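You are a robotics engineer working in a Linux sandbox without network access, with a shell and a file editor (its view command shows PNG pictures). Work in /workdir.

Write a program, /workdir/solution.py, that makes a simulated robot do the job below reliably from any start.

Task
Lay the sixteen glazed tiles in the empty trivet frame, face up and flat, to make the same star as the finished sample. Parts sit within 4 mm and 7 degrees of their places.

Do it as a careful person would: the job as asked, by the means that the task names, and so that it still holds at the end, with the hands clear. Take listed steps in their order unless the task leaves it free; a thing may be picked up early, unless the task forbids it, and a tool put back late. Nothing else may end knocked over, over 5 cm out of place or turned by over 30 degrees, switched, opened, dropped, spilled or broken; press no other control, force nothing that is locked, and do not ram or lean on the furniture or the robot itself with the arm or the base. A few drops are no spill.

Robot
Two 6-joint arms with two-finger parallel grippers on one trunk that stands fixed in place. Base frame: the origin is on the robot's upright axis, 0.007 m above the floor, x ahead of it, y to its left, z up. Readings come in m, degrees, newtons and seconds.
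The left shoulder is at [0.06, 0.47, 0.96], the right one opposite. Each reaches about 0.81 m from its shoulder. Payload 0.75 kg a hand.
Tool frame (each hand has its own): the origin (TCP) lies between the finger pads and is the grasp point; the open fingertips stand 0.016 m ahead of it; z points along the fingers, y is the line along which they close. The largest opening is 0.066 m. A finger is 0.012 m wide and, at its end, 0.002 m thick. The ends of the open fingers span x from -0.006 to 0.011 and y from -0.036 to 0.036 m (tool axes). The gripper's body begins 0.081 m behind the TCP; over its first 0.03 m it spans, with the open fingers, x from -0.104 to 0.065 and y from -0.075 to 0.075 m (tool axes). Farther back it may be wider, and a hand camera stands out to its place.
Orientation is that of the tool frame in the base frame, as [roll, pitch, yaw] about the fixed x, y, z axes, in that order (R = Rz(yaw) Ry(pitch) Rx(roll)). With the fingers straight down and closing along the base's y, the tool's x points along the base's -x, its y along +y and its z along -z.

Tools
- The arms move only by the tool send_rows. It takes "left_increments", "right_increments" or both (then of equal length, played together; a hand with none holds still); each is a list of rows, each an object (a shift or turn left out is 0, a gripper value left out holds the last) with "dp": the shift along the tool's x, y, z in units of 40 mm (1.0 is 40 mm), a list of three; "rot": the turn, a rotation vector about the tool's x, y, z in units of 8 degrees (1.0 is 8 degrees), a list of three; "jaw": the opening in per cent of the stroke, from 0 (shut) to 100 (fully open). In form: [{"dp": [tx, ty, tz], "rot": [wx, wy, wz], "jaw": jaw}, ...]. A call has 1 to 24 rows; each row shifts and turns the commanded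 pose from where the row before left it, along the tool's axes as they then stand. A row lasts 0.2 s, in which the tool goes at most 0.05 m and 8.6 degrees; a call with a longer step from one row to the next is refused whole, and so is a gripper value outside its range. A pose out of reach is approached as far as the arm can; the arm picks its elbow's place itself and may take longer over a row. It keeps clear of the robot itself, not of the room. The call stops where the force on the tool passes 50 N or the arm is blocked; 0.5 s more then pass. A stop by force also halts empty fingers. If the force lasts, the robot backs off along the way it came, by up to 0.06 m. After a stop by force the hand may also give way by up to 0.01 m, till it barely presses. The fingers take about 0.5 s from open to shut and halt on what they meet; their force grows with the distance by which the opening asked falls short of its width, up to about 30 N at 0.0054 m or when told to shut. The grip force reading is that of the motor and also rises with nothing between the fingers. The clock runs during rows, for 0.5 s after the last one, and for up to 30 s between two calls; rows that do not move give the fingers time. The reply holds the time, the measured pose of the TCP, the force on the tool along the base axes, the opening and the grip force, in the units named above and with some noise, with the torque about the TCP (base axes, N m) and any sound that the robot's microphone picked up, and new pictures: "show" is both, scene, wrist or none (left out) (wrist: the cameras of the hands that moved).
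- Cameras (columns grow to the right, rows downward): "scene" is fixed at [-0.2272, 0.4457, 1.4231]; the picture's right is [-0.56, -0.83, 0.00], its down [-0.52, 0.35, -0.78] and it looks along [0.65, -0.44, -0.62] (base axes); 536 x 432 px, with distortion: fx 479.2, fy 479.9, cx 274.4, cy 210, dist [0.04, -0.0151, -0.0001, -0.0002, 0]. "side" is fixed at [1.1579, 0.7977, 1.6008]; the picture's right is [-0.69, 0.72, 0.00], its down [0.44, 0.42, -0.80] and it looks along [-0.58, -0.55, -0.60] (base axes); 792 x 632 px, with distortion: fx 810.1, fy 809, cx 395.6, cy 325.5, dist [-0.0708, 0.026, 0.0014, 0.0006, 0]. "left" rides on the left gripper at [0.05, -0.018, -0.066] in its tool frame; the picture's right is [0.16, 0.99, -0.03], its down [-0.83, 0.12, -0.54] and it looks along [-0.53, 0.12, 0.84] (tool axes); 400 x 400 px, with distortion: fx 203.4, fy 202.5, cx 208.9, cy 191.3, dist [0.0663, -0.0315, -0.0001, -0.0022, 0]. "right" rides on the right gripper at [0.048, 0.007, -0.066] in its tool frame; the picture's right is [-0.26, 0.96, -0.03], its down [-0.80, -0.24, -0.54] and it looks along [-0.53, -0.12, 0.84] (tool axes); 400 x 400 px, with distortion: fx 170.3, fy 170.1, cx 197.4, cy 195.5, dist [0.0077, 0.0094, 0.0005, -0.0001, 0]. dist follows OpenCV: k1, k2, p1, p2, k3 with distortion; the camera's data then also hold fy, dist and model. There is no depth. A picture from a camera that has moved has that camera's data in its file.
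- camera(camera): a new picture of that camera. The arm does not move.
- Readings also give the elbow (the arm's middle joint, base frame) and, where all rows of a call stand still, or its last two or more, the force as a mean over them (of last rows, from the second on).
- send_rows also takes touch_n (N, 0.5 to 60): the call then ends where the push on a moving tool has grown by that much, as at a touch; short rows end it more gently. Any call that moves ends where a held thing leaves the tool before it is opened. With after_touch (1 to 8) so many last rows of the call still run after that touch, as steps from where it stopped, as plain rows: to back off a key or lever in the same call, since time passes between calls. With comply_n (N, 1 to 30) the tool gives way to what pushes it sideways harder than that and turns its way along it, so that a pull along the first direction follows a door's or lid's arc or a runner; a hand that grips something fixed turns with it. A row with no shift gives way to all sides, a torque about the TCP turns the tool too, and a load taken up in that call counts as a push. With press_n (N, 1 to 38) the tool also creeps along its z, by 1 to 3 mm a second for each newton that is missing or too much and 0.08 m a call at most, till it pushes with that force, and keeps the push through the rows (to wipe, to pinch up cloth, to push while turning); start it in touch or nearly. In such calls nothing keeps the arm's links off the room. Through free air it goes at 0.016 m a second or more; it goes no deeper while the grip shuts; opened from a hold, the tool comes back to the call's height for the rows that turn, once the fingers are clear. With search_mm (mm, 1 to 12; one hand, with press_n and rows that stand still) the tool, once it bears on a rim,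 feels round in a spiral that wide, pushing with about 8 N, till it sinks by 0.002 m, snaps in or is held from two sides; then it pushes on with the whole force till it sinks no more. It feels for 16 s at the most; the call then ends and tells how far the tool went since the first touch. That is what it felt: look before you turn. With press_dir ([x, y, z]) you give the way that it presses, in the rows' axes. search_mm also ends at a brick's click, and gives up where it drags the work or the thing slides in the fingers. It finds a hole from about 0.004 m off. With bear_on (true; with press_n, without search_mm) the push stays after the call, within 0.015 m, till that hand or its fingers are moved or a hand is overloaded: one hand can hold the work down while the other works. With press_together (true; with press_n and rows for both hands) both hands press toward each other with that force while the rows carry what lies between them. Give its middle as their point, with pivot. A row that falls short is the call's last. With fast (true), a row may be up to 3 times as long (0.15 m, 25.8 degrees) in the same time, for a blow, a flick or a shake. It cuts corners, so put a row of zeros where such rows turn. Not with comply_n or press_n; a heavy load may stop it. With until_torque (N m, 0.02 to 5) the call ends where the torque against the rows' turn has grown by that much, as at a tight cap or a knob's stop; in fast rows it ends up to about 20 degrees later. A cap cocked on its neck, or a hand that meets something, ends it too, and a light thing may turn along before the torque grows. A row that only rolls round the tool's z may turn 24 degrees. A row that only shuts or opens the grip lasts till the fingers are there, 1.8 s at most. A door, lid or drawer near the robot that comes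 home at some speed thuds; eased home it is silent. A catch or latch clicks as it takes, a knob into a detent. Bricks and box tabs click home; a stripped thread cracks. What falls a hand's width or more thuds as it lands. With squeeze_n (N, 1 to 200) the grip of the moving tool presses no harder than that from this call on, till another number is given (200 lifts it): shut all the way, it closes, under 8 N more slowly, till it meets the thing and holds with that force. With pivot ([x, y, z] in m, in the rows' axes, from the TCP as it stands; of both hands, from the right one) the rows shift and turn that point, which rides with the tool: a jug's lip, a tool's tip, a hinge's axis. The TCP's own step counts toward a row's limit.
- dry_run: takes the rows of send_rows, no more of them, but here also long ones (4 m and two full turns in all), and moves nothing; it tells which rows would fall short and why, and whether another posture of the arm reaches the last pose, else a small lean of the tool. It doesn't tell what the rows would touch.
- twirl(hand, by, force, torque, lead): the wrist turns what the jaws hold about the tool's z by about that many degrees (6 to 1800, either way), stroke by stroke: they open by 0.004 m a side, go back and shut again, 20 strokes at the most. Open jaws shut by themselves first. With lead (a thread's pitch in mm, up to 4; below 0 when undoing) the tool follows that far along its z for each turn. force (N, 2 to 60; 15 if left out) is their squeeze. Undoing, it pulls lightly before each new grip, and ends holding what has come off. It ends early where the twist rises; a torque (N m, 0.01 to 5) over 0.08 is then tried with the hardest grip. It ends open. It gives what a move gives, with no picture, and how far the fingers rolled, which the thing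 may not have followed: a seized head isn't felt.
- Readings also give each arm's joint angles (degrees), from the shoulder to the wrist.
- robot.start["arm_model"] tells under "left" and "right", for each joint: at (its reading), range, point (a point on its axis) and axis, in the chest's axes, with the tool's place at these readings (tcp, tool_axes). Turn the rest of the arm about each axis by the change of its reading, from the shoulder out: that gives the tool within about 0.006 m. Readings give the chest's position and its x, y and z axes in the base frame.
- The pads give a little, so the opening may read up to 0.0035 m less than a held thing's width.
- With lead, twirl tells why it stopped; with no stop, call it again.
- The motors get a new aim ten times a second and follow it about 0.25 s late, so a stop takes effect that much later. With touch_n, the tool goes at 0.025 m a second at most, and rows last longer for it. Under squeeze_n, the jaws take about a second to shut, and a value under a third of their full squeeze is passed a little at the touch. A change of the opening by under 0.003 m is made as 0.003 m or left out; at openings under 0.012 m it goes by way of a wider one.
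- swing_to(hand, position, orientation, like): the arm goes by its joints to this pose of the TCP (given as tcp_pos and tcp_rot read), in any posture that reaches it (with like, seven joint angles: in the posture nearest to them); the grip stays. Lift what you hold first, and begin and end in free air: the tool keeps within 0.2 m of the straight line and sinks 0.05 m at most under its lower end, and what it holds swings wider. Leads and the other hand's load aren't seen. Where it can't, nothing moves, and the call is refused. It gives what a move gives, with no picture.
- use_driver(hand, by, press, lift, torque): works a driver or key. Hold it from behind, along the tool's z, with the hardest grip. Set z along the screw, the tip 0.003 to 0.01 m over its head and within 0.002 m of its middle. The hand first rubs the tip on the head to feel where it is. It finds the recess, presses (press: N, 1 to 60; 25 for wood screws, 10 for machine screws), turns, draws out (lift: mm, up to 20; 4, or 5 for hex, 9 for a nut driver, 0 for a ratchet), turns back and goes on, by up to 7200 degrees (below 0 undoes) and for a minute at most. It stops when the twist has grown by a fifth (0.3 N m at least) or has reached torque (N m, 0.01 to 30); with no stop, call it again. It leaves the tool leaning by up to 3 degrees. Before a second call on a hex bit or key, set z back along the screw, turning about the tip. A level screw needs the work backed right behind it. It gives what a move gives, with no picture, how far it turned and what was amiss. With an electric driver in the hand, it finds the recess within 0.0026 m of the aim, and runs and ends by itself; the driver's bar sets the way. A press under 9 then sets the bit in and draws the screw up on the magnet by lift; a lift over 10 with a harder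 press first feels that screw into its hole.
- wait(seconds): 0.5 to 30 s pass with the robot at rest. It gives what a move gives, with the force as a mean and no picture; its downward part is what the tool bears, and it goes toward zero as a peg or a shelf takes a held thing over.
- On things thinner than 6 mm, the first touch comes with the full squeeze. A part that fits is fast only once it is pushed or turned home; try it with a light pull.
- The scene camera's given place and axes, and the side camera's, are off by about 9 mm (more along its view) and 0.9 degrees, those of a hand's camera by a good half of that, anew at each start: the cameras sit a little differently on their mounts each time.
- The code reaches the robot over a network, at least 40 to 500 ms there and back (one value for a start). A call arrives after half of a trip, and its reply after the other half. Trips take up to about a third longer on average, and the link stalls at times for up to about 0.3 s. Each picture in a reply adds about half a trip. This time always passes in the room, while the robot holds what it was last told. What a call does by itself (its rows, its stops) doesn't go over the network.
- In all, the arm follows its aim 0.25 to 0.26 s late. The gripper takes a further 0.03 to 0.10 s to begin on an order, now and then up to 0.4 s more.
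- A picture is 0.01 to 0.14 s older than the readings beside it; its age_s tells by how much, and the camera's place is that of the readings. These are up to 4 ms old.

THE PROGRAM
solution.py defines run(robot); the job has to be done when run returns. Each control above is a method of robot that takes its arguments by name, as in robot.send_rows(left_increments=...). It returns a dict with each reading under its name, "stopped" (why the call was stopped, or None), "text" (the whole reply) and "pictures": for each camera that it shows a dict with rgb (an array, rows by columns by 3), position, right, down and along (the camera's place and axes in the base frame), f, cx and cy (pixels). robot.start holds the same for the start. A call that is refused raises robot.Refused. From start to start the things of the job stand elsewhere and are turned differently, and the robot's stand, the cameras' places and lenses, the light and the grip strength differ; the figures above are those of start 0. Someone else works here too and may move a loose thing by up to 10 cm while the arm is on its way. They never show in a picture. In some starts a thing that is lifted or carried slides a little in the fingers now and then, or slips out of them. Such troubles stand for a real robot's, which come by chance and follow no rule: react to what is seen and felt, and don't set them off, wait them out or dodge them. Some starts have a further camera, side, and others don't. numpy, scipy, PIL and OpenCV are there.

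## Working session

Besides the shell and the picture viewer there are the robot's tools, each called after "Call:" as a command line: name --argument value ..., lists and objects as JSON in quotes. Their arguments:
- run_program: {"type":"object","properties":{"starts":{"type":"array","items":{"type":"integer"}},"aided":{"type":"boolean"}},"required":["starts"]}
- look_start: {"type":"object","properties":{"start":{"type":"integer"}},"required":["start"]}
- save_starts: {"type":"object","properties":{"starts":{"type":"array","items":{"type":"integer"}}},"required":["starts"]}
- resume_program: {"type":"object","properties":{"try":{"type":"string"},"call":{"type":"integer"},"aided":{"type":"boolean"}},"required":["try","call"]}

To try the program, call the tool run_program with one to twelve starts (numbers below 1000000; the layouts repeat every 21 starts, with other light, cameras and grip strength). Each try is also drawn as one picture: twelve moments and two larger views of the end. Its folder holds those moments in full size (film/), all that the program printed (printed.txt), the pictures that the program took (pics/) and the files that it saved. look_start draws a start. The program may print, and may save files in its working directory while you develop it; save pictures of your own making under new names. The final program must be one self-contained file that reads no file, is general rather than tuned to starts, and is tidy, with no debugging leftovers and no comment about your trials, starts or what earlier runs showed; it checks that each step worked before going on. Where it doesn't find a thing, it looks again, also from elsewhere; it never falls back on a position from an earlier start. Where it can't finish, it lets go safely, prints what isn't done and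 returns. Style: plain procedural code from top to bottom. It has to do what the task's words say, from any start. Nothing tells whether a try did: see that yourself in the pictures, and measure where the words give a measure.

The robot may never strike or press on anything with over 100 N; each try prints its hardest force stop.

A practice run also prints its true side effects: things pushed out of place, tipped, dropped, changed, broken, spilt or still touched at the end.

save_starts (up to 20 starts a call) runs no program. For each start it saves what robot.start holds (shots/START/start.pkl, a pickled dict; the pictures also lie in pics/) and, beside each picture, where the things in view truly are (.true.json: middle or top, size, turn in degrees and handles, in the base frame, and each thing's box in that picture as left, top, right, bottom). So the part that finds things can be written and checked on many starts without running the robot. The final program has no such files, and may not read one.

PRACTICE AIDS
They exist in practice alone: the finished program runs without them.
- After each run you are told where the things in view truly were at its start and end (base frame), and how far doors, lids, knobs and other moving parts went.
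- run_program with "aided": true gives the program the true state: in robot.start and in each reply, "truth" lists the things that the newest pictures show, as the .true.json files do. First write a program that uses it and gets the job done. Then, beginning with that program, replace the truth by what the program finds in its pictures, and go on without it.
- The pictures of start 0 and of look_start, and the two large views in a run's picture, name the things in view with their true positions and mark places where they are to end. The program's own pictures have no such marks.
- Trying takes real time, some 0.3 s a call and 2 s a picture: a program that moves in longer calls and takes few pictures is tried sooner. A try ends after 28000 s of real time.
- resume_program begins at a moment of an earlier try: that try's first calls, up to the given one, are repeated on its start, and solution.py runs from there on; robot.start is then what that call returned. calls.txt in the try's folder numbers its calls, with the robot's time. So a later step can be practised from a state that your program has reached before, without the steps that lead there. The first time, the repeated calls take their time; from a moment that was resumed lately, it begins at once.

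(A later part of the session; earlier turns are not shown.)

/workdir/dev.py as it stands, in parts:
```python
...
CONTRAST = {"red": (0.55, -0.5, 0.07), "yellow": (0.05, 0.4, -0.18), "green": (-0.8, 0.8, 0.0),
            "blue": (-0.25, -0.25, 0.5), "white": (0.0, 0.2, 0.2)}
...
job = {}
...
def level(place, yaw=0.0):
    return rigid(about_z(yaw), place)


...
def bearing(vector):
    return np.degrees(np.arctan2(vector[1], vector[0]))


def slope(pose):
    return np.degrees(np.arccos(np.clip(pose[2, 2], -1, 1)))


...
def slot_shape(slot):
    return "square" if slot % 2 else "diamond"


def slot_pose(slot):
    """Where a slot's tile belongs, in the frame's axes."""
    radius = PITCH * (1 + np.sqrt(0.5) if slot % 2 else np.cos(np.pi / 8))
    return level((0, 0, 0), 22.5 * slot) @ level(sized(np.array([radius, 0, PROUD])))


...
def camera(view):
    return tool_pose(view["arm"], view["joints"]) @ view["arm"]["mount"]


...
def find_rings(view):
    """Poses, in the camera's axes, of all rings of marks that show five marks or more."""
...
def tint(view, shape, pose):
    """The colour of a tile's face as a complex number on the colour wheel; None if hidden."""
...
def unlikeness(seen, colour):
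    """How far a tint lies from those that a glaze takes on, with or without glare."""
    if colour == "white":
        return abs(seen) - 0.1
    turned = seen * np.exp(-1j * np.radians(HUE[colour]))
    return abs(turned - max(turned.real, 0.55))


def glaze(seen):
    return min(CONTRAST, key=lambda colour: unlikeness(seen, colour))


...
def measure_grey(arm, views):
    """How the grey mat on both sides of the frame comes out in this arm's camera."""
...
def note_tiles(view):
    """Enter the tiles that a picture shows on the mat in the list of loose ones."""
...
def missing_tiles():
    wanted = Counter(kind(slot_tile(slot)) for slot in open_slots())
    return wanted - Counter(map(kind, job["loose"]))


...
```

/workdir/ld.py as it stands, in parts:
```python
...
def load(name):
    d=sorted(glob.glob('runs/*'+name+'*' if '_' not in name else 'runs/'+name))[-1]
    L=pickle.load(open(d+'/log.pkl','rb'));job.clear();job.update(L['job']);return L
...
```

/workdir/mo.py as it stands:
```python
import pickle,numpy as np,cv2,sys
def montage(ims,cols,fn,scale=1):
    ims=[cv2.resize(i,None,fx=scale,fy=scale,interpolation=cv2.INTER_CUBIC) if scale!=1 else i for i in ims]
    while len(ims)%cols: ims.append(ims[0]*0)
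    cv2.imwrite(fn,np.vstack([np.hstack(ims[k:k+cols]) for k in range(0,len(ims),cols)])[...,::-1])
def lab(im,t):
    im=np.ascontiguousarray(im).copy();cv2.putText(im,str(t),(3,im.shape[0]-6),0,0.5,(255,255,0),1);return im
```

```bash
cd /workdir && cat src/d_plan.py
```

```text
# ---------------------------------------------------------------------------- choosing moves

TILTS = (12, 18, 24, 30, 34, 38, 42)
# At the edge of reach a tile may be let go leaning a little, and a square may be set down
# inward and askew, to be pushed home afterwards.  Each entry is a cost and a motion.
LEANS = [(0, np.eye(4))] + [
    (lean / 2, raised(motion([0, 0, 0, *lean * about_z(axis)[0]]), -0.008) @ level((0, 0, 0.008)))
    for lean, axis in product((2, 4, 6, 8), range(0, 360, 45))]
SHORTFALLS = [(2.2 + 100 * inward, level((-inward, 0, 0), askew))
              for inward, askew in product((0.004, 0.012, 0.022, 0.035), (0, 6, -6))]
# Places where a tile can wait, ahead of the frame's middle and to its left.
SPOTS = [(-0.2, 0), (-0.2, 0.09), (-0.2, -0.09), (-0.2, 0.18), (-0.2, -0.18),
         *product((-0.1, 0, 0.1), (0.19, -0.19, 0.27, -0.27))]
AWKWARD = 3
RUN_UP = 0.0035


def bench():
    """Level axes on the mat under the sample's middle, with x pointing away from the robot."""
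    return level([*job["sample"][:2, 3], mat_height()], bearing(-job["sample"][:, 2]))


def body_clearance(pose):
    """The gap between the gripper's body and the work, the sample or the robot's platform."""
    points = apply(pose, BODY)
    inside = norm(points[:, :2] - job["frame"][:2, 3], axis=1) < sized(FRAME_RADIUS) + 0.015
    gaps = [points[:, 2] - mat_height() - sized(np.where(inside, FRAME_HEIGHT + PROUD, THICKNESS)),
            np.maximum(points[:, 0] - 0.18, points[:, 2] - 0.84)]
    if job["sample"] is not None:
        x, y, z = apply(inv(bench()), np.vstack([points, apply(pose, PINCH)])).T
        gaps.append(np.max([-x - 0.09 + 0.4 * z, np.abs(y) - 0.135, z - 0.26], 0))
    return min(gap.min() for gap in gaps)


def free_gap(points, ignored=None):
    """The least distance from these points to the frame's rim or to a tile."""
    x, y, z = apply(inv(job["frame"]), points).T
    recess = [sized(PITCH) * (1 + np.sqrt(0.5)) - np.abs(about_z(yaw)[:2, :2] @ [x, y]).max(0)
              for yaw in (22.5, 67.5)]
    gaps = [np.max([np.hypot(x, y) - sized(FRAME_RADIUS), z, *recess], 0)]
    for tile in known_tiles():
        if tile is not ignored and norm(tile["pose"][:3, 3] - points[0]) < 0.14:
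            gaps.append(np.maximum(outside(tile, points), apply(inv(tile["pose"]), points)[:, 2]))
    return np.min(gaps)


def strain(arm, pose, caution=1.0):
    """How awkward a pose near the table is for an arm: infinite where it cannot be taken."""
    joints, margin = joints_for(arm, pose), caution * JOINT_MARGIN
    if not (within_limits(arm, joints, margin)
            and within_limits(arm, joints_for(arm, raised(pose, HOVER)), margin)):
        return np.inf
    gap = body_clearance(pose)
    if gap < caution * 0.005:
        return np.inf
    nearness = [0.7 / leeway(arm, joints)[1], 20 / (joints[2] - 11), 12 / joints[4], 0.01 / gap]
    setbacks = sum(apart(pose, old) < 0.008 and norm(pose - old) < 0.3 for old in job["setbacks"])
    return np.sum(np.square(nearness)) + setbacks


def dipping(heading, tilt):
    """The tool's pose with the fingertips at the depth of a grip under the origin."""
    axes = leaning(heading, tilt)
    return rigid(axes, [*-(axes @ PINCH)[:2], -GRIP_DEPTH - (FINGER_TIP @ axes[2]).min()])


def grips(shape):
    """Tool poses, in a tile's axes, that pinch the upper half of two opposite sides."""
    angle = HALF_ANGLE[shape]
    return [dipping(heading, tilt)
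            for tilt, heading in product(TILTS, (angle, -angle, 180 + angle, 180 - angle))]


def open_width(tile):
    return sized(WIDTH[tile["shape"]]) + 0.008


def best_pick(arm, tile, pose, grip, caution=1.0):
    """The cost and the tool's pose for taking or leaving a tile at `pose`, if need be askew."""
    for askew in (0, 6, -6):
        tool = pose @ level((0, 0, 0), askew) @ grip
        cost = strain(arm, tool, caution)
        if cost < np.inf:
            gap = free_gap(apply(tool, finger_ends(open_width(tile))), tile)
            return cost + 0.5 * abs(askew) + 1500 * max(0.003 - gap, 0), tool
    return np.inf, None


def hemmed_in(slot):
    return any((slot + turn) % 16 in job["laid"] for turn in (1, -1))


def brink(slot):
    """The height of the rim or of the tiles round a slot, over that of a laid tile."""
    return -sized(PROUD) if slot % 2 and not hemmed_in(slot) else 0.0


def slot_targets(arm, slot, grip, caution, thorough=True):
    """The ways to let a tile go in a slot, as (cost, its pose), with the fingertips clear."""
    shape, targets = slot_shape(slot), []
    options = [option for option in LEANS if option[0] * caution < 2.2]
    if brink(slot) < 0:
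        options = sorted(options + SHORTFALLS, key=lambda option: option[0])
    home, tips = job["frame"] @ slot_pose(slot), apply(grip, finger_ends(sized(WIDTH[shape])))
    for symmetry in symmetries(shape):
        if norm(apply(home @ symmetry @ grip, np.array([0, 0, -HAND])) - arm["shoulder"]) > 0.65:
            continue
        for extra, change in options:
            pose = home @ change @ symmetry
            pose = raised(pose, home[2, 3] + brink(slot) + 0.0033 - apply(pose, tips)[:, 2].min())
            cost = extra + strain(arm, pose @ grip, caution)
            if cost < np.inf:
                targets.append((cost, pose))
                if not thorough:
                    break
    return targets


def free_spots(tile):
    """For each place where a tile can wait, the poses in which it has room there."""
    for ahead, aside in SPOTS:
        spot = job["frame"][:3, 3] + bench()[:3, :3] @ [ahead, aside, 0]
        poses = [level([*spot[:2], mat_height() + sized(THICKNESS)], yaw)
                 for yaw in range(0, 360, 15)]
        yield [pose for pose in poses if free_gap(apply(pose, girth(tile["shape"])), tile) > 0.015]


def carrying(pose, grip):
    """The tool's pose when a tile that belongs at `pose` hangs just clear of everything."""
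    top = max(job["frame"][2, 3] + sized(PROUD + THICKNESS), pose[2, 3]) + 0.012
    return raised(pose, top + slope(pose) / 2000 - pose[2, 3]) @ grip


def cheapest(moves):
    return min(filter(None, moves), key=lambda move: move["cost"], default=None)


def best_move(ways, pose, picks, targets):
    """The cheapest of the (arm, grip) ways to bring a tile from `pose` to a target, or None."""
    moves = [{"cost": first + second, "arm": arm, "grip": grip, "target": target}
             for (arm, grip), first, options in zip(ways, picks, targets)
             for second, target in options if first + second < np.inf]
    for move in sorted(moves, key=lambda move: move["cost"]):
        if route(move["arm"], carrying(pose, move["grip"]),
                 carrying(move["target"], move["grip"]), 1.0):
            return move
    return None


def ways_to_hold(shape):
    return list(product(job["arms"], grips(shape)))


def pick_costs(tile, pose):
    return [best_pick(arm, tile, pose, grip)[0] for arm, grip in ways_to_hold(tile["shape"])]


def relay_move(tile, picks, targets):
    """A move to a free spot from which one of the arms can bring the tile to its slot."""
    ways, moves = ways_to_hold(tile["shape"]), []
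    for poses in free_spots(tile) if min(picks) < np.inf else []:
        for pose in poses:
            costs = pick_costs(tile, pose)
            onward = best_move(ways, pose, costs, targets)
            if onward:
                moves.append(best_move(ways, tile["pose"], picks,
                                       [[(cost + onward["cost"], pose)] for cost in costs]))
        if any(moves):
            break
    return cheapest(moves)


def side_of(shape, pose, side):
    """The ends and the normal of the side that faces a quadrant of a tile's axes."""
    mirror = [*side, 1]
    normal = about_z(90 - HALF_ANGLE[shape])[:, 0] * mirror
    return apply(pose, corners(shape)[[1, 0]] * mirror), pose[:3, :3] @ normal


def pushed_pose(tile, point, shift):
    """Where a tile slides and turns to when a point of it is pushed by `shift`."""
    lever = np.cross(point - tile["pose"][:3, 3], shift)[2] / norm(shift)
    share = FOOT_RADIUS ** 2 / (FOOT_RADIUS ** 2 + lever ** 2)
    turn = np.degrees(share * norm(shift) * lever / FOOT_RADIUS ** 2)
    return level(share * shift) @ tile["pose"] @ level((0, 0, 0), turn)


def best_push(tile, point, shift):
    """The cheapest way to push a point on a tile's edge with shut fingers, or None."""
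    pushes, way = [], shift / norm(shift)
    for turn, tilt in product(range(-180, 180, 15), TILTS):
        tool = dipping(bearing(way) + turn, tilt)
        tips = apply(tool, finger_ends(0))
        tips = tips[tips[:, 2] < 0] * [1, 1, 0]
        touch = level(point - tips[tips @ way > (tips @ way).max() - 0.0003].mean(0)) @ tool
        start, end = level(-RUN_UP * way) @ touch, level(shift) @ touch
        for arm in job["arms"]:
            cost = max(strain(arm, start), strain(arm, end)) + max(abs(turn) / 90 - 1, 0)
            pushes.append({"cost": cost, "arm": arm, "start": start, "end": end, "tile": tile,
                           "target": pushed_pose(tile, point, shift)})
    for push in sorted(pushes, key=lambda push: push["cost"]):
        if push["cost"] < np.inf and free_gap(apply(push["start"], finger_ends(0))) > 0.001:
            return push
    return None


def best_drag(tile, shifts):
    """The cheapest way to draw a tile along by its top, by one of the (cost, shift) pairs."""
    presses = [(arm, level(tile["pose"][:3, 3] + [0, 0, GRIP_DEPTH]) @ dipping(heading, tilt))
               for arm, heading, tilt in product(job["arms"], range(0, 360, 6), TILTS + (45,))]
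    presses = sorted(presses, key=lambda press: strain(*press))[:12]
    drags = []
    for (arm, start), (cost, shift) in product(presses, shifts):
        end = level(shift) @ start
        cost += strain(arm, start) + strain(arm, end)
        if cost < np.inf and route(arm, start, end, 1.0):
            drags.append({"cost": cost, "arm": arm, "start": start, "end": end, "tile": tile,
                          "slot": None, "target": level(shift) @ tile["pose"]})
    return cheapest(drags)


def freeing_drag(tile):
    """A way to draw a loose tile to where it is easy to grip, or None."""
    for length in (0.02, 0.04, 0.06, 0.085, 0.11):
        shifts = []
        for shift in (about_z(heading)[:, 0] * length for heading in range(0, 360, 20)):
            poses = [level(share * shift) @ tile["pose"] for share in (0.25, 0.5, 0.75, 1)]
            if min(free_gap(apply(pose, girth(tile["shape"])), tile) for pose in poses) > -0.001:
                shifts.append((min(pick_costs(tile, poses[-1])), shift))
        drag = best_drag(tile, [option for option in shifts if option[0] < AWKWARD / 2])
        if drag:
            return drag
    return None


def straying(slot):
    """How far a laid tile is off its place, as a share of what the job allows."""
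    error = inv(slot_pose(slot)) @ job["laid"][slot]
    return max(norm(error[:2, 3]) / ALLOWED_SHIFT, abs(bearing(error[:, 0])) / ALLOWED_TURN)


def seating_push(tolerance):
    """A push on the laid tile that juts farthest into an open slot, or None if none is needed."""
    options = []
    for slot, hand in product(job["laid"], (1, -1)):
        tile = slot_tile(slot)
        ends, normal = side_of(tile["shape"], tile["pose"], (-1, hand))
        border, across = side_of(tile["shape"], job["frame"] @ slot_pose(slot), (-1, hand))
        juts = (ends - border) @ across
        if juts.max() > tolerance and (slot + hand * (2 - slot % 2)) % 16 not in job["laid"]:
            options.append((juts, slot, tile, ends, normal))
    for juts, slot, tile, ends, normal in sorted(options, key=lambda option: -option[0].max()):
        balance = 0.5 if slot % 2 else 0.15
        ideal = balance + 0.45 * (juts[1] - juts[0]) / max(np.interp(balance, (0, 1), juts), 5e-4)
        shares = np.array([np.clip(ideal, 0.15, 0.8), 0.15, 0.3, 0.5, 0.62, 0.75])
        for share in shares[np.abs(shares - ideal).argsort()]:
            stroke = np.clip(np.interp(share, (0, 1), juts) + 0.0002, 0.0005, 0.012)
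            push = best_push(tile, ends[0] + share * (ends[1] - ends[0]), -stroke * normal)
            if push:
                dbg("SEAT", slot, juts * 1000, ideal, share)  #DBG
                return dict(push, slot=slot)
    return None


def next_move(caution):
    """Share the loose tiles out among the open slots and choose what to do first.

    A tile astray on the frame goes first, then the squares, then the diamonds side by side;
    slots that are hard to reach are filled while there is still room round them.
    """
    slots, tiles = open_slots(), job["loose"]
    targets = [[slot_targets(arm, slot, grip, caution, thorough=False)
                for arm, grip in ways_to_hold(slot_shape(slot))] for slot in slots]
    picks = [pick_costs(tile, tile["pose"]) for tile in tiles]
    costs, moves = np.full((len(slots), len(tiles)), 1000.0), {}
    for (row, slot), (column, tile) in product(enumerate(slots), enumerate(tiles)):
        if kind(tile) == kind(slot_tile(slot)):
            move = best_move(ways_to_hold(tile["shape"]), tile["pose"], picks[column], targets[row])
            moves[row, column], costs[row, column] = move, move["cost"] if move else 12

    def urgency(pair):
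        slot = slots[pair[0]]
        if over_frame(tiles[pair[1]]["pose"]):
            return 1000
        hardship = min((cost for own in targets[pair[0]] for cost, _ in own), default=0)
        beside = any((slot + turn) % 16 in job["laid"] for turn in (2, -2))
        return hardship + (100 if slot % 2 else 20 * beside)

    pairs = [pair for pair in zip(*linear_sum_assignment(costs)) if pair in moves]
    for row, column in sorted(pairs, key=urgency, reverse=True):
        if min(picks[column]) > AWKWARD and job["drags"] < 12:
            drag = freeing_drag(tiles[column])
            if drag:
                return drag
        if moves[row, column]:
            return dict(moves[row, column], tile=tiles[column], slot=slots[row])
        move = relay_move(tiles[column], picks[column], targets[row])
        if move:
            return dict(move, tile=tiles[column], slot=None)
    return None
```

```bash
cd /workdir && cat src/e_act.py src/z_dev.py mk.sh ev.sh ld.py ed.py; ls runs
```

```text
# ---------------------------------------------------------------------------- checking the work

def check_laid(view):
    """Measure the laid tiles anew; gives the slots whose tiles the picture shows lying flat."""
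    frame, shown = locate_frame(view), set()
    for slot, known in job["laid"].items() if frame is not None else []:
        pose = see_tile(view, slot_tile(slot), frame @ known)
        if pose is not None:
            note_laid(slot, inv(frame) @ pose)
            shown.add(slot)
    dbg("  laid", " ".join("%d:%.1f,%.1f,%.1f" % (s, *diff(slot_pose(s), job["laid"][s])[[0, 1, 5]]) for s in sorted(shown)))  #DBG
    return shown


def note_laid(slot, pose):
    flat = level([*pose[:2, 3], sized(PROUD)], bearing(pose[:, 0]))
    job["laid"][slot] = turned_like(slot_shape(slot), flat, slot_pose(slot))


def track_down(tile, place):
    """Look from several sides for a tile that has gone astray, and note where it lies."""
    dbg("TRACK", kind(tile), place)  #DBG
    arm = min(job["arms"], key=lambda arm: norm(place - arm["shoulder"]))
    point = np.r_[place[:2], job["frame"][2, 3]]
    views = list(filter(None, (look_at(arm, point, 0.2, turn, tilt)
                               for turn, tilt in ((-55, 30), (-15, 8), (-15, 42)))))
    for view in views:
        check_laid(view)
    pose = find_stray(views, tile)
    if pose is None:
        return False
    for slot in open_slots():
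        wanted = slot_tile(slot)
        found = turned_like(tile["shape"], pose, wanted["pose"])
        error, tip = inv(wanted["pose"]) @ found, apply(found, corners(tile["shape"])[0])
        if (kind(wanted) == kind(tile) and slope(error) < 4 and error[2, 3] < 0.0025
                and outside(wanted, tip) < 0.003 and abs(bearing(error[:, 0])) < 12):
            note_laid(slot, inv(job["frame"]) @ pose)
            return True
    job["loose"].append(dict(tile, pose=pose, off_mat=True))
    return True


def confirm(arm, tile, slot):
    """Check that a tile just left lies as expected, in its slot or loose; else look for it."""
    view = look(arm)
    if slot is None:
        pose = see_tile(view, tile, tile["pose"])
        if pose is not None:
            job["loose"].append(dict(tile, pose=pose))
            return
    else:
        note_laid(slot, inv(job["frame"]) @ tile["pose"])
        if slot in check_laid(view):
            return
        del job["laid"][slot]
    track_down(tile, tile["pose"][:3, 3])


def inspect():
    """Find the frame anew and look at every laid tile; True if they all lie where they should."""
    view, pose = search_frame()
    job["frame"] = level([*pose[:2, 3], job["frame"][2, 3]], bearing(pose[:, 0]))
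    locate_frame(view)
    before, doubtful = set(job["laid"]), set(job["laid"])
    for view in (view for arm in job["arms"] for view in take_views(arm, FRAME_VIEWS[1:3])):
        doubtful -= check_laid(view)
        if not doubtful:
            break
    for slot in doubtful:
        tile = slot_tile(slot)
        del job["laid"][slot]
        track_down(tile, tile["pose"][:3, 3])
    return before <= set(job["laid"])


def missing_tiles():
    wanted = Counter(kind(slot_tile(slot)) for slot in open_slots())
    return wanted - Counter(map(kind, job["loose"]))


def search_tiles():
    """Look all round for the tiles that the open slots still lack."""
    dbg("SEARCH", missing_tiles())  #DBG
    for plans, arm in product((TILE_VIEWS, WIDE_VIEWS, FRAME_VIEWS[:3]), job["arms"]):
        views = []
        for view in take_views(arm, plans):
            note_tiles(view)
            views.append(view)
            if not missing_tiles():
                return
        for shape, colour in missing_tiles():
            tile = {"shape": shape, "colour": colour}
            pose = find_stray(views, tile)
            if pose is not None and track_down(tile, pose[:3, 3]) and not missing_tiles():
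                return


# ---------------------------------------------------------------------------- handling tiles

def holding(arm, tile):
    return abs(read_opening(arm) - sized(WIDTH[tile["shape"]])) < 0.006


def see_grip(view, tile, grip):
    """The tool's pose in the held tile's axes, as a picture shows it, or None."""
    tool, fits = tool_pose(view["arm"], view["joints"]), []
    for pivot in (0, 15, -15, 35, -35) if holding(view["arm"], tile) else ():
        guess = grip @ level(PINCH) @ rigid(about_y(pivot), (0, 0, 0)) @ level(-PINCH)
        change, support = fit_tile(tile, [(view, tool @ inv(guess))],
                                   (0.004, 0.004, 0.0007, 3, 3, 3), (10, 5, 2, 1.5))
        fits.append((support, inv(change) @ guess))
        dbg("  held", pivot, diff(np.eye(4), change), support, job["swell"], job["rms"])  #DBG
        if support > 0.75:
            break
    support, seen = max(fits, key=lambda fit: fit[0], default=(0, None))
    return seen if support > 0.55 else None


def rise(arm):
    step(arm, raised(tool_now(arm), HOVER))


def release(arm):
    set_opening(arm, read_opening(arm) + 0.0045)
    rise(arm)


def pick(arm, tile, grip):
    """Take a loose tile and lift it; gives the tool's pose in the tile's axes, or None."""
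    travel(arm, raised(best_pick(arm, tile, tile["pose"], grip)[1], HOVER))
    set_opening(arm, open_width(tile))
    view = look(arm)
    pose = see_tile(view, tile, tile["pose"])
    if pose is None:
        dbg("  not there", job["support"])  #DBG
        forget(tile)
        track_down(tile, tile["pose"][:3, 3])
        return None
    dbg("  tile", diff(tile["pose"], pose), job["support"], job["swell"], job["rms"])  #DBG
    tile["pose"], tool = pose, best_pick(arm, tile, pose, grip, 0.3)[1]
    if tool is None:
        return None
    if not lower(arm, tool, GRIP_DEPTH, 0.0012):
        job["setbacks"] += [tool, tool]
        rise(arm)
        note_tiles(look(arm))
        return None
    grip = inv(pose) @ tool_now(arm)
    set_opening(arm, 0)
    dbg("  shut", read_opening(arm) * 1000, sized(WIDTH[tile["shape"]]) * 1000, job["reading"][arm["name"] + "_gripper_force"])  #DBG
    forget(tile)
    step(arm, carrying(pose, inv(pose) @ tool))
    return grip


def carry(arm, tile, pose):
    """Take the held tile along the straight way to a tool pose; True if it gets there."""
    poses = route(arm, tool_now(arm), pose)
    for waypoint in poses or []:
        if holding(arm, tile):
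            head_for(arm, waypoint)
    come_to_rest()
    return poses is not None and holding(arm, tile)


def nearest_target(arm, grip, targets):
    """The cheapest of the (cost, pose) targets that the held tile can be carried to, or None."""
    for cost, pose in sorted(targets, key=lambda target: target[0]):
        if cost < np.inf and route(arm, tool_now(arm), carrying(pose, grip)):
            return pose
    return None


def set_down(arm, tile, grip, pose):
    """Leave the held tile at `pose` if that suits, or at a free spot; False if it is lost."""
    spots = [] if over_frame(pose) else [(0, level(pose[:3, 3], bearing(pose[:, 0])))]
    spots += [(3 + rank / 10, spot) for rank, poses in enumerate(free_spots(tile)) for spot in poses]
    for _, lean in LEANS:
        tools = [(rank, *best_pick(arm, tile, spot @ lean, grip, 0.2)) for rank, spot in spots]
        pose = nearest_target(arm, grip, [(rank + min(cost, 20), tool @ inv(grip))
                                          for rank, cost, tool in tools if tool is not None])
        if pose is not None:
            break
    else:
        raise Stuck("there is no free place to leave a tile")
    if not carry(arm, tile, carrying(pose, grip)):
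        return False
    lower(arm, raised(pose @ grip, -0.004), 0.006, 0.003)
    tile = dict(tile, pose=raised(pose, -miss(arm, read_joints(arm), pose @ grip)[2]), off_mat=True)
    dbg("  set down", (tile["pose"] - pose)[2, 3] * 1000, (pose - job["frame"])[:2, 3])  #DBG
    release(arm)
    confirm(arm, tile, None)
    return True


def insert(arm, tile, grip, slot):
    """Bring the held tile down into its slot and let it go there; False if that fails."""
    for _ in range(4):
        rough = nearest_target(arm, grip, slot_targets(arm, slot, grip, 0.45))
        if rough is None or not carry(arm, tile, carrying(rough, grip)):
            return False
        view = look(arm)
        grip = see_grip(view, tile, grip)
        if grip is None:
            return False
        frame = locate_frame(view, [apply(inv(grip), corners(tile["shape"]))])
        target = nearest_target(arm, grip, slot_targets(arm, slot, grip, 0.3))
        if frame is None or target is None:
            return False
        if norm(target - rough) > 0.3:
            continue
        home, target = frame @ slot_pose(slot), frame @ inv(job["frame"]) @ target
        if lower(arm, target @ grip, sized(THICKNESS) - (target - home)[2, 3], 0.0006):
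            grip = see_grip(look(arm), tile, grip)
            if grip is None:
                return False
            pose = tool_now(arm) @ inv(grip)
            heights = [apply(inv(home) @ one, corners(tile["shape"]))[:, 2] for one in (pose, target)]
            dbg("  in", diff(home, pose), "lean %.0f" % slope(inv(home) @ target), heights[0].max() * 1000)  #DBG
            if np.all(heights[0] < np.maximum(sized(THICKNESS) + brink(slot) - 0.0015,
                                              heights[1] + 0.002)):
                release(arm)
                confirm(arm, dict(tile, pose=pose), slot)
                return True
        dbg("  BLOCKED")  #DBG
        job["setbacks"].append(target @ grip)
        step(arm, carrying(target, grip))
    return False


def move_tile(move):
    """Bring a tile to its slot or to a place of hand-over, and find it again if that fails."""
    arm, tile, slot = move["arm"], move["tile"], move["slot"]
    dbg("MOVE", arm["name"], kind(tile), "slot", slot, "cost", move["cost"], "tilt", 180 - slope(move["grip"]))  #DBG
    felt = pick(arm, tile, move["grip"])
    if felt is None:
        return
    grip = see_grip(look(arm), tile, felt)
    if grip is not None and (set_down(arm, tile, grip, move["target"]) if slot is None
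                             else insert(arm, tile, grip, slot)):
        return
    dbg("  FAILED", read_opening(arm))  #DBG
    if holding(arm, tile) and set_down(arm, tile, felt if grip is None else grip, tile["pose"]):
        job["setbacks"].append(tile["pose"] @ felt)
    else:
        rise(arm)
        track_down(tile, apply(tool_now(arm), PINCH))
    inspect()


def drag_tile(drag):
    """Draw a tile along with the fingertips pressed lightly on its top."""
    arm, tile, slot, start, end = (drag[key] for key in ("arm", "tile", "slot", "start", "end"))
    dbg("DRAG", arm["name"], kind(tile), drag["cost"], "tilt", 180 - slope(start), (end - start)[:3, 3] * 1000)  #DBG
    job["drags"] += 1
    travel(arm, raised(start, HOVER))
    set_opening(arm, STROKE)
    pose = see_tile(look(arm), tile, tile["pose"])
    forget(tile)
    if pose is not None:
        correction = level((pose - tile["pose"])[:3, 3])
        set_opening(arm, 0)
        lower(arm, raised(correction @ start, 0.002), 0, 0.002)
        for waypoint in np.linspace(start, end, 2 + int(apart(start, end) / 0.012)):
            head_for(arm, raised(correction @ waypoint, -0.005))
        tile["pose"] = correction @ drag["target"]
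        rise(arm)
        set_opening(arm, STROKE)
    confirm(arm, tile, slot)


def push_tile(push):
    """Push a tile along with shut fingers and see where it has got to."""
    arm, tile, slot, start, end = (push[key] for key in ("arm", "tile", "slot", "start", "end"))
    dbg("PUSH", arm["name"], kind(tile), slot, push["cost"], "tilt", 180 - slope(start), diff(tile["pose"], push["target"]))  #DBG
    travel(arm, raised(start, HOVER))
    set_opening(arm, 0)
    if lower(arm, start, GRIP_DEPTH, 0.0012):
        tile["pose"], length = push["target"], apart(start, end)
        for share in [*np.linspace(0, 1, 2 + int(length / 0.004))[1:], 1 - RUN_UP / length]:
            creep(arm, start + share * (end - start))
            if share == 1: dbg("  pushed", diff(end, tool_now(arm)))  #DBG
    rise(arm)
    set_opening(arm, STROKE)
    confirm(arm, tile, slot)


def make_room():
    """Push back the laid tiles that jut into an open slot."""
    for attempt in range(10):
        push = seating_push(0.0012 + 0.0001 * attempt)
        if not push:
            return
        push_tile(push)


# ---------------------------------------------------------------------------- the whole job

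def take_a_turn():
    """Do the next thing that the job needs; True once the star is finished and checked."""
    if not open_slots() and inspect():
        slot = max(job["laid"], key=straying)
        dbg("worst", slot, straying(slot))  #DBG
        if straying(slot) < 0.75 + 0.04 * min(job["drags"], 6):
            return True
        shift = (job["frame"] @ (slot_pose(slot) - job["laid"][slot]))[:3, 3]
        drag = best_drag(slot_tile(slot), [(0, shift)])
        if not drag or job["drags"] > 20:
            raise Stuck("a tile stays too far off its place")
        drag_tile(dict(drag, slot=slot))
        return False
    if missing_tiles():
        search_tiles()
    move = next_move(1.0) or next_move(0.6)
    if move and "grip" in move:
        move_tile(move)
    elif move:
        drag_tile(move)
    elif open_slots():
        raise Stuck("the remaining tiles cannot be found or reached")
    make_room()
    return False


def stand_back():
    """Set down whatever a hand still holds, and take both hands away from the work."""
    for arm in job["arms"]:
        try:
            come_to_rest()
            tool = tool_now(arm)
            height = apply(tool, PINCH)[2] - mat_height()
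            if job["reading"][arm["name"] + "_gripper_force"] > 10 and read_opening(arm) > 0.008:
                lower(arm, raised(tool, 0.01 - height), height - 0.01, 0.003)
                release(arm)
            elif height < HOVER:
                rise(arm)
            park(arm)
        except job["robot"].Refused as refusal:
            print("The %s arm could not be taken back: %s" % (arm["name"], refusal))


def lay_tiles():
    for _ in range(70):
        try:
            if take_a_turn():
                return
        except job["robot"].Refused:
            dbg("REFUSED", traceback.format_exc()[-600:])  #DBG
            stand_back()
    raise Stuck("too many moves have failed")


def run(robot):
    try:
        get_ready(robot)
        views = survey()
        read_sample()
        for view in views:
            note_tiles(view)
        dbg("found", len(job["loose"]), missing_tiles())  #DBG
        lay_tiles()
        print("All sixteen tiles are laid.")
    except (Stuck, robot.Refused) as trouble:
        print("Not done, with %d of the sixteen tiles laid: %s." % (len(job["laid"]), trouble))
    stand_back()




import pickle, copy, traceback, time, sys
np.set_printoptions(precision=2, suppress=True, linewidth=200)
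DEV = dict(views=[], trace=[], lines=[], echo=False)
def fmt(a): return '%.2f' % a if isinstance(a, (float, np.floating)) else str(a)
def dbg(*a, quiet=False):
    s = '[%d|%d] ' % (len(DEV['views']) - 1, DEV.get('calls', 0)) + ' '.join(map(fmt, a)); DEV['lines'].append(s)
    if DEV['echo']: print(s)
def diff(A, B):
    D = inv(A) @ B
    return np.r_[D[:3, 3] * 1000, np.degrees(cv2.Rodrigues(D[:3, :3])[0].ravel())]
def trace(tag, arm, **k): DEV['trace'].append(dict(k, tag=tag, h=arm['name'], n=len(DEV['views'])))
def keep(view):
    view['tag'] = sys._getframe(2).f_code.co_name
    view['state'] = copy.deepcopy({k: v for k, v in job.items() if k not in ('robot', 'reading', 'arms')})
    view['truth'] = DEV.get('truth')
    DEV['views'].append(view)
class Spy:
    def __init__(s, r): s.r = r; s.start = r.start; s.Refused = r.Refused
    def __getattr__(s, n):
        def f(**k):
            o = getattr(s.r, n)(**k); DEV['calls'] = DEV.get('calls', 0) + 1
            if o.get('truth'): DEV['truth'] = o['truth']
            t = [l for l in o.get('text', '').split('\n') if 'sound' in l.lower() or 'heard' in l.lower()]
            if t: dbg('SOUND', t)
            return o
        return f
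real_run = globals().get('run')
def run(robot):
    t0 = time.time()
    try: real_run(Spy(robot))
    except BaseException: print(traceback.format_exc()[-900:])
    finally:
        pickle.dump(dict(DEV, job={k: v for k, v in job.items() if k != 'robot'}, start=robot.start), open('log.pkl', 'wb'))
        open('dbg.txt', 'w').write('\n'.join(DEV['lines']) + '\n')
        print('real %.0f s, cpu %.0f s, %d views' % (time.time() - t0, time.process_time(), len(DEV['views'])))
#!/bin/bash
cd /workdir
if [ "$1" = final ]; then cat src/[a-y]_*.py | grep -v '#DBG' > solution.py; else cat src/[a-z]_*.py > solution.py; fi
cat src/[a-z]_*.py > dev.py
python3 -m py_compile solution.py && wc -l solution.py
#!/bin/bash
# events of a run
for r in "$@"; do echo "== $r"; grep -vE "  frame|  tile|  laid|mount|calib|sample|  shut|lowered|  held 0 .* (1\.00|0\.9.) |pushed|SEAT" runs/$r/dbg.txt | sed -E "s/\('//; s/', '/ /; s/'\)//; s/  +/ /g; s/\|[0-9]+\]/]/" | cut -c1-${W:-130}; done
from dev import *
from mo import *
import glob,dev
def load(name):
    d=sorted(glob.glob('runs/*'+name+'*' if '_' not in name else 'runs/'+name))[-1]
    L=pickle.load(open(d+'/log.pkl','rb'));job.clear();job.update(L['job']);return L
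def at(v):
    job.update(copy.deepcopy(v['state']))
def poly(im,v,P,col=(0,255,255),k=1):
    uv=project(v,apply(inv(camera(v)),P));cv2.polylines(im,[np.clip(np.round(((uv+0.5)*k-0.5)*16),-1e6,1e6).astype('i4')],True,col,1,cv2.LINE_AA,4)
if __name__=='__main__':
    L=load(sys.argv[1]);ix=eval('np.r_[%s]'%sys.argv[2]);cols=int(sys.argv[3]) if len(sys.argv)>3 else 4
    montage([lab(L['views'][i]['rgb'],'%d %s'%(i,L['views'][i]['tag'])) for i in ix],min(cols,len(ix)),'v/z.png',float(sys.argv[4]) if len(sys.argv)>4 else 1)
import re
def sub(fn,old,new,n=1):
    p='/workdir/src/'+fn;s=open(p).read()
    assert s.count(old)==n,(fn,old,s.count(old))
    open(p,'w').write(s.replace(old,new))
def fun(fn,name,new):
    """replace top-level function `name` by text `new`"""
    p='/workdir/src/'+fn;s=open(p).read()
    m=re.search(r'^def %s\(.*?(?=^\n\n|\Z)'%name,s,re.S|re.M)
    assert m,name
    new=new.strip('\n')
    open(p,'w').write(s[:m.start()]+(new+'\n'+s[m.end():] if new else s[m.end()+2:]))
003_start7
004_start7
005_start11
005_start5
005_start7
006_start11
007_start11
008_start11
009_start7
010_start7
011_start7
012_start7
013_start11
014_start11
015_start7
016_start12
016_start13
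016_start5
017_start11
017_start4
018_start15
018_start4
018_start5
019_start105
019_start106
019_start107
019_start108
019_start111
019_start113
019_start114
019_start115
019_start119
019_start121
019_start123
019_start125
```

```bash
cd /workdir && ./mk.sh && cat > t45.py <<'EOF'
from ld import *
import dev,sys
for name in sys.argv[1:]:
    L=load(name); V=L['views']
    n=[i for i,v in enumerate(V) if v['tag']=='look_at' and v['state']['sample'] is None]
    V=[V[i] for i in n]
    if name.startswith('019'): V=L['views'][:23]
    job.update(loose=[],laid={},sample=None,setbacks=[])
    for arm in job['arms']:
        measure_grey(arm,[v for v in V[:21] if v['arm']['name']==arm['name']])
    for v in V: v['arm']=[a for a in job['arms'] if a['name']==v['arm']['name']][0]
    out=[]
    for view in V[21:]:
        for pose in [camera(view) @ ring for ring in find_rings(view)]:
            turn = bearing(job["frame"][:, 0]) - bearing(-pose[:, 2]) + bearing(pose[2])
            pose = pose @ level((0, 0, 0), 45 * round(turn / 45))
            if job["sample"] is not None:
                turn = bearing((inv(pose) @ job["sample"])[:, 0])
                pose = pose @ level((0, 0, 0), 45 * round(turn / 45))
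            tints = [tint(view, slot_shape(slot), pose @ slot_pose(slot)) for slot in range(16)]
            if slope(pose) < 16 or None in tints: continue
            job.update(sample=pose, pattern=[glaze(seen) for seen in tints])
            out.append("".join(c[0] for c in job["pattern"])+' %.2f'%max(unlikeness(t, glaze(t)) for t in tints))
    for v in V[:21]: note_tiles(v)
    print(name,out,len(job['loose']),dict(missing_tiles()),'worst %.2f'%max(unlikeness(np.mean(t['tints']),t['colour']) for t in job['loose']),[len(t['tints']) for t in job['loose']])
EOF
export OMP_NUM_THREADS=1; (python3 t45.py 019_start105 019_start106 019_start107 019_start108 019_start111 019_start113 019_start114 018_start5 > o1.txt 2>&1 &) ; python3 t45.py 019_start115 019_start119 019_start121 019_start123 019_start125 018_start15 018_start4 > o2.txt 2>&1; sleep 15; cat o1.txt o2.txt
```

```text
1666 solution.py
019_start105 ['wrbgwybgwrbgwybg 0.37', 'wrbgwybgwrbgwybg 0.39'] 16 {} worst 0.23 [8, 5, 12, 8, 9, 10, 6, 11, 12, 9, 7, 6, 10, 7, 11, 11]
019_start106 ['wrbgwybgwrbgwybg 0.15', 'wrbgwybgwrbgwybg 0.20'] 16 {} worst 0.14 [2, 3, 4, 8, 6, 9, 12, 8, 9, 14, 11, 10, 10, 9, 11, 3]
019_start107 ['bgwybgwrbgwybgwr 0.19', 'bgwybgwrbgwybgwr 0.16'] 16 {} worst 0.17 [1, 6, 6, 8, 11, 12, 9, 7, 10, 6, 9, 11, 6, 5, 11, 5]
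019_start108 ['bgwybgwrbgwybgwr 0.20', 'bgwybgwrbgwybgwr 0.19'] 16 {} worst 0.24 [2, 5, 6, 5, 6, 9, 7, 11, 6, 5, 9, 11, 8, 9, 5, 7]
019_start111 ['bgwybgwrbgwybgwr 0.13', 'bgwybgwrbgwybgwr 0.31'] 16 {} worst 0.15 [3, 3, 6, 6, 12, 9, 10, 11, 4, 10, 4, 13, 6, 11, 6, 8]
019_start113 ['wrbgwybgwrbgwybg 0.39', 'wrbgwybgwrbgwybg 0.35'] 16 {} worst 0.21 [5, 6, 5, 3, 4, 6, 9, 8, 3, 6, 2, 7, 10, 5, 6, 12]
019_start114 ['bgwybgwrbgwybgwr 0.19', 'bgwybgwrbgwybgwr 0.31'] 16 {} worst 0.11 [1, 3, 3, 4, 6, 8, 8, 7, 5, 8, 5, 12, 7, 4, 3, 2]
018_start5 ['wrbgwybgwrbgwybg 0.40'] 16 {} worst 0.16 [5, 11, 14, 11, 7, 13, 10, 14, 6, 12, 8, 11, 5, 8, 10, 6]
019_start115 ['bgwybgwrbgwybgwr 0.17', 'bgwybgwrbgwybgwr 0.20'] 16 {} worst 0.14 [1, 4, 5, 12, 9, 11, 12, 7, 3, 5, 1, 8, 11, 6, 4, 6]
019_start119 ['bgwybgwrbgwybgwr 0.27', 'bgwybgwrbgwybgwr 0.30'] 16 {} worst 0.14 [2, 2, 5, 7, 3, 5, 12, 8, 9, 12, 6, 6, 9, 5, 10, 10]
019_start121 ['bgwybgwrbgwybgwr 0.15', 'bgwybgwrbgwybgwr 0.24'] 16 {} worst 0.22 [1, 3, 6, 3, 4, 8, 5, 10, 6, 11, 4, 9, 7, 10, 7, 11]
019_start123 ['wrbgwybgwrbgwybg 0.27', 'wrbgwybgwrbgwybg 0.34'] 15 {('square', 'green'): 1} worst 0.18 [2, 3, 4, 6, 8, 9, 8, 7, 9, 10, 11, 7, 7, 6, 6]
019_start125 ['wrbgwybgwrbgwybg 0.18', 'wrbgwybgwrbgwybg 0.29'] 16 {} worst 0.27 [2, 1, 3, 2, 3, 3, 8, 7, 5, 2, 5, 4, 2, 8, 7, 11]
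018_start15 ['wrbgwybgwrbgwybg 0.25'] 16 {} worst 0.23 [5, 5, 3, 5, 7, 8, 7, 8, 7, 4, 10, 11, 11, 11, 7, 13]
018_start4 ['wrbgwybgwrbgwybg 0.28'] 16 {} worst 0.20 [4, 5, 7, 7, 7, 10, 12, 10, 4, 2, 3, 9, 11, 6, 10, 6]
```

```bash
cd /workdir && cat > t46.py <<'EOF'
from ld import *
import dev,sys
for name in sys.argv[1:]:
    L=load(name); V=L['views']
    n=[i for i,v in enumerate(V) if v['tag']=='look_at' and v['state']['sample'] is None]
    V=[V[i] for i in n]
    if name.startswith('019'): V=L['views'][:23]
    job.update(loose=[],laid={},sample=None,setbacks=[])
    for arm in job['arms']:
        measure_grey(arm,[v for v in V[:21] if v['arm']['name']==arm['name']])
    for v in V: v['arm']=[a for a in job['arms'] if a['name']==v['arm']['name']][0]
    for view in V[21:]:
        for pose in [camera(view) @ ring for ring in find_rings(view)]:
            tints = [tint(view, slot_shape(slot), pose @ slot_pose(slot)) for slot in range(16)]
            if slope(pose) < 16 or None in tints: continue
            s=''
            for c in CONTRAST:
                T=[t for t in tints if glaze(t)==c]
                m=min(sorted(unlikeness(t,k) for k in CONTRAST)[1]-unlikeness(t,c) for t in T)
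                t=np.mean(T)
                s+=' %s h%4.0f s%.2f m%.2f |'%(c[0],np.degrees(np.angle(t)),abs(t),m)
            print(name[4:],view['arm']['name'][0],s)
EOF
export OMP_NUM_THREADS=1; python3 t46.py 019_start105 019_start106 019_start107 019_start108 019_start111 019_start113 019_start114 018_start5 019_start115 019_start119 019_start121 019_start123 019_start125 018_start15 018_start4
```

```text
start105 l  r h   7 s1.05 m0.33 | y h  35 s1.06 m0.53 | g h 130 s0.87 m0.37 | b h-121 s0.84 m0.67 | w h  69 s0.21 m0.27 |
start105 r  r h   5 s1.06 m0.44 | y h  32 s1.07 m0.48 | g h 130 s0.95 m0.44 | b h-121 s0.90 m0.76 | w h  63 s0.20 m0.26 |
start106 l  r h  10 s1.05 m0.23 | y h  38 s1.05 m0.51 | g h 150 s0.79 m0.55 | b h-119 s0.80 m0.60 | w h  48 s0.17 m0.29 |
start106 r  r h   6 s1.06 m0.40 | y h  32 s1.06 m0.50 | g h 143 s0.89 m0.57 | b h-121 s0.87 m0.72 | w h  28 s0.24 m0.13 |
start107 l  r h   8 s1.04 m0.28 | y h  35 s1.06 m0.53 | g h 140 s0.79 m0.47 | b h-120 s0.79 m0.60 | w h  53 s0.17 m0.30 |
start107 r  r h   8 s1.06 m0.33 | y h  36 s1.07 m0.52 | g h 148 s0.83 m0.57 | b h-119 s0.84 m0.62 | w h  41 s0.25 m0.13 |
start108 l  r h  12 s0.98 m0.13 | y h  41 s1.04 m0.49 | g h 139 s0.75 m0.43 | b h-124 s0.71 m0.55 | w h  30 s0.07 m0.51 |
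start108 r  r h   8 s1.06 m0.33 | y h  42 s1.06 m0.50 | g h 141 s0.92 m0.58 | b h-121 s0.89 m0.74 | w h  84 s0.25 m0.26 |
start111 l  r h   9 s0.92 m0.25 | y h  38 s0.99 m0.46 | g h 153 s0.66 m0.29 | b h-121 s0.74 m0.57 | w h-134 s0.12 m0.39 |
start111 r  r h   6 s1.05 m0.40 | y h  35 s1.05 m0.52 | g h 135 s0.88 m0.48 | b h-122 s0.88 m0.75 | w h-149 s0.12 m0.40 |
start113 l  r h   2 s1.00 m0.48 | y h  23 s1.05 m0.16 | g h 129 s0.80 m0.35 | b h-122 s0.81 m0.64 | w h -22 s0.13 m0.29 |
start113 r  r h   3 s1.03 m0.51 | y h  24 s1.06 m0.21 | g h 130 s0.87 m0.40 | b h-122 s0.87 m0.74 | w h -15 s0.18 m0.28 |
start114 l  r h   8 s1.01 m0.29 | y h  32 s1.04 m0.49 | g h 140 s0.73 m0.42 | b h-120 s0.75 m0.57 | w h   1 s0.10 m0.45 |
start114 r  r h   6 s1.04 m0.41 | y h  30 s1.05 m0.43 | g h 134 s0.83 m0.41 | b h-122 s0.84 m0.69 | w h -29 s0.05 m0.53 |
start5 l  r h   1 s0.96 m0.45 | y h  24 s1.04 m0.21 | g h 127 s0.77 m0.33 | b h-120 s0.82 m0.64 | w h -80 s0.23 m0.27 |
start115 l  r h   5 s0.88 m0.35 | y h  35 s0.98 m0.46 | g h 141 s0.71 m0.44 | b h-125 s0.71 m0.54 | w h 103 s0.08 m0.52 |
start115 r  r h   7 s1.05 m0.35 | y h  38 s1.05 m0.50 | g h 142 s0.86 m0.52 | b h-122 s0.85 m0.71 | w h 115 s0.11 m0.45 |
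start119 l  r h   4 s0.98 m0.43 | y h  29 s1.04 m0.35 | g h 139 s0.77 m0.44 | b h-123 s0.78 m0.61 | w h  22 s0.13 m0.30 |
start119 r  r h   5 s1.05 m0.45 | y h  29 s1.06 m0.36 | g h 136 s0.88 m0.49 | b h-123 s0.88 m0.75 | w h  16 s0.15 m0.32 |
start121 l  r h   9 s1.05 m0.25 | y h  40 s1.06 m0.51 | g h 143 s0.86 m0.58 | b h-122 s0.85 m0.71 | w h  93 s0.20 m0.37 |
start121 r  r h   7 s1.06 m0.36 | y h  40 s1.06 m0.51 | g h 138 s0.91 m0.53 | b h-123 s0.89 m0.76 | w h  92 s0.20 m0.36 |
start123 l  r h   2 s0.91 m0.42 | y h  29 s0.99 m0.34 | g h 136 s0.71 m0.39 | b h-122 s0.75 m0.60 | w h -94 s0.09 m0.46 |
start123 r  r h   5 s1.05 m0.44 | y h  28 s1.05 m0.35 | g h 133 s0.87 m0.43 | b h-121 s0.86 m0.70 | w h -45 s0.12 m0.45 |
start125 l  r h   8 s0.88 m0.28 | y h  39 s0.95 m0.44 | g h 140 s0.68 m0.40 | b h-126 s0.70 m0.52 | w h 151 s0.09 m0.46 |
start125 r  r h   7 s0.99 m0.37 | y h  37 s1.00 m0.48 | g h 135 s0.83 m0.46 | b h-125 s0.83 m0.68 | w h 142 s0.08 m0.47 |
start15 l  r h   8 s0.96 m0.28 | y h  36 s0.98 m0.47 | g h 135 s0.71 m0.33 | b h-122 s0.71 m0.55 | w h  69 s0.06 m0.53 |
start4 l  r h   5 s0.99 m0.40 | y h  30 s1.03 m0.42 | g h 133 s0.78 m0.34 | b h-122 s0.79 m0.63 | w h  24 s0.11 m0.41 |
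```

```bash
cd /workdir && cat > t47.py <<'EOF'
from ld import *
import dev,sys
R={}
for name in sys.argv[2:]:
    L=load(name); V=L['views'][:21]
    pat=job['pattern']
    job.update(loose=[],laid={},setbacks=[],pattern='white red blue green white yellow blue green'.split()*2)
    for arm in job['arms']:
        measure_grey(arm,[v for v in V[:21] if v['arm']['name']==arm['name']])
    for v in V: v['arm']=[a for a in job['arms'] if a['name']==v['arm']['name']][0]
    for v in V: note_tiles(v)
    for t in job['loose']: R.setdefault(t['colour'],[]).append((name,t['tints']))
pickle.dump(R,open(sys.argv[1],'wb'))
EOF
export OMP_NUM_THREADS=1; (python3 t47.py a.pkl 019_start105 019_start106 019_start107 019_start108 019_start111 019_start113 019_start114 018_start5 &); python3 t47.py b.pkl 019_start115 019_start119 019_start121 019_start123 019_start125 018_start15 018_start4; sleep 20; python3 -c "
import pickle,numpy as np
np.set_printoptions(precision=2,suppress=True)
A=pickle.load(open('a.pkl','rb'));B=pickle.load(open('b.pkl','rb'))
for c in A:
    T=np.concatenate([t for n,t in A[c]+B[c]]);M=np.array([np.mean(t) for n,t in A[c]+B[c]])
    q=[0,1,5,50,95,99,100]
    print(c,len(T),'sat',np.percentile(abs(T),q),'hue',np.percentile(np.degrees(np.angle(T)),q),'mean sat',np.percentile(abs(M),[0,50,100]),'hue',np.percentile(np.degrees(np.angle(M)),[0,50,100]))
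"
```

```text
red 193 sat [0.42 0.55 0.69 0.91 1.06 1.06 1.06] hue [-42.31 -19.    -9.92   2.8    9.47  10.55  10.97] mean sat [0.68 0.9  1.05] hue [-12.21   3.35   9.32]
yellow 185 sat [0.3  0.41 0.52 0.83 1.05 1.06 1.06] hue [19.5  20.32 24.86 32.8  42.23 48.18 50.35] mean sat [0.3  0.86 1.04] hue [24.52 33.74 49.48]
blue 432 sat [0.37 0.53 0.59 0.76 0.9  0.91 0.92] hue [-147.26 -135.15 -131.55 -124.56 -121.3  -120.53 -119.64] mean sat [0.62 0.76 0.89] hue [-132.87 -125.11 -121.05]
green 408 sat [0.37 0.42 0.48 0.69 0.91 0.94 0.96] hue [-179.17  131.05  134.77  149.29  172.79  177.28  179.8 ] mean sat [0.48 0.7  0.91] hue [135.24 150.71 173.96]
white 475 sat [0.01 0.02 0.03 0.06 0.23 0.27 0.3 ] hue [-179.77 -174.23 -165.59   29.08  167.87  176.13  179.6 ] mean sat [0.01 0.05 0.25] hue [-178.52   32.57  176.14]
```

```bash
cd /workdir && grep -n "set down" runs/018*/dbg.txt | head -20; grep -n -A6 "DRAG" runs/018*/dbg.txt | cut -c1-200 | head -60
```

```text
runs/018_start15/dbg.txt:72:[42|391]   set down -3.78 [-0.19 -0.11]
runs/018_start4/dbg.txt:128:[70|596]   set down -4.51 [-0.2  -0.02]
runs/018_start5/dbg.txt:43:[40|265]   set down -4.15 [-0.19  0.05]
runs/018_start5/dbg.txt:110:[63|528]   set down -4.56 [-0.19  0.05]
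runs/018_start15/dbg.txt:226:[103|915] DRAG right ('diamond', 'blue') 1.61 tilt 34.00 [ -6.95 -39.39   0.  ]
runs/018_start15/dbg.txt-227-[104|934]   lowered [ 0.65 -0.97 -0.63] 0
runs/018_start15/dbg.txt-228-[105|943] TRACK ('diamond', 'blue') [ 0.69 -0.2   0.76]
runs/018_start15/dbg.txt-229-[108|956]   frame 2 0.05 [ 0.96 -0.12  0.18 -0.03  0.    0.04]
runs/018_start15/dbg.txt-230-[108|956]   laid 
runs/018_start15/dbg.txt-231-[108|956]   frame 1 0.00 [-0.98 -0.22  0.01 -0.   -0.   -0.  ]
runs/018_start15/dbg.txt-232-[108|956]   laid 13:1.3,0.2,1.1
--
runs/018_start4/dbg.txt:165:[86|728] DRAG left ('diamond', 'blue') 0.38 tilt 12.00 [-15.32  12.86   0.  ]
runs/018_start4/dbg.txt-166-[87|741]   lowered [0.7  0.26 0.39] 0
runs/018_start4/dbg.txt-167-[88|749] MOVE left ('diamond', 'blue') slot 10 cost 0.31 tilt 12.00
runs/018_start4/dbg.txt-168-[89|756]   tile [ 0.14 -0.28  0.02  0.03 -0.04 -0.11] 1.00 0.11 0.19
runs/018_start4/dbg.txt-169-[89|764]   lowered [ 0.15  0.58 -0.14] 0
runs/018_start4/dbg.txt-170-[89|765]   shut 26.40 27.43 32.30
runs/018_start4/dbg.txt-171-[90|769]   held 0 [0.56 0.4  0.06 0.26 2.24 0.12] 1.00 -0.07 0.31
--
runs/018_start5/dbg.txt:631:[353|2539] DRAG right ('square', 'blue') 0.43 tilt 18.00 [ -19.1  -108.33    0.  ]
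runs/018_start5/dbg.txt-632-[355|2550] TRACK ('square', 'blue') [ 0.56 -0.33  0.77]
runs/018_start5/dbg.txt-633-[358|2571]   frame 3 0.07 [-0.31 -0.52  0.33  0.01  0.05  0.03]
runs/018_start5/dbg.txt-634-[358|2571]   laid 
runs/018_start5/dbg.txt-635-[358|2571]   frame 3 0.03 [-0.21  0.92  0.07  0.04  0.04  0.02]
runs/018_start5/dbg.txt-636-[358|2571]   laid 
runs/018_start5/dbg.txt-637-[358|2571]   frame 2 0.04 [-0.01 -0.44  0.07  0.02 -0.02  0.01]
```

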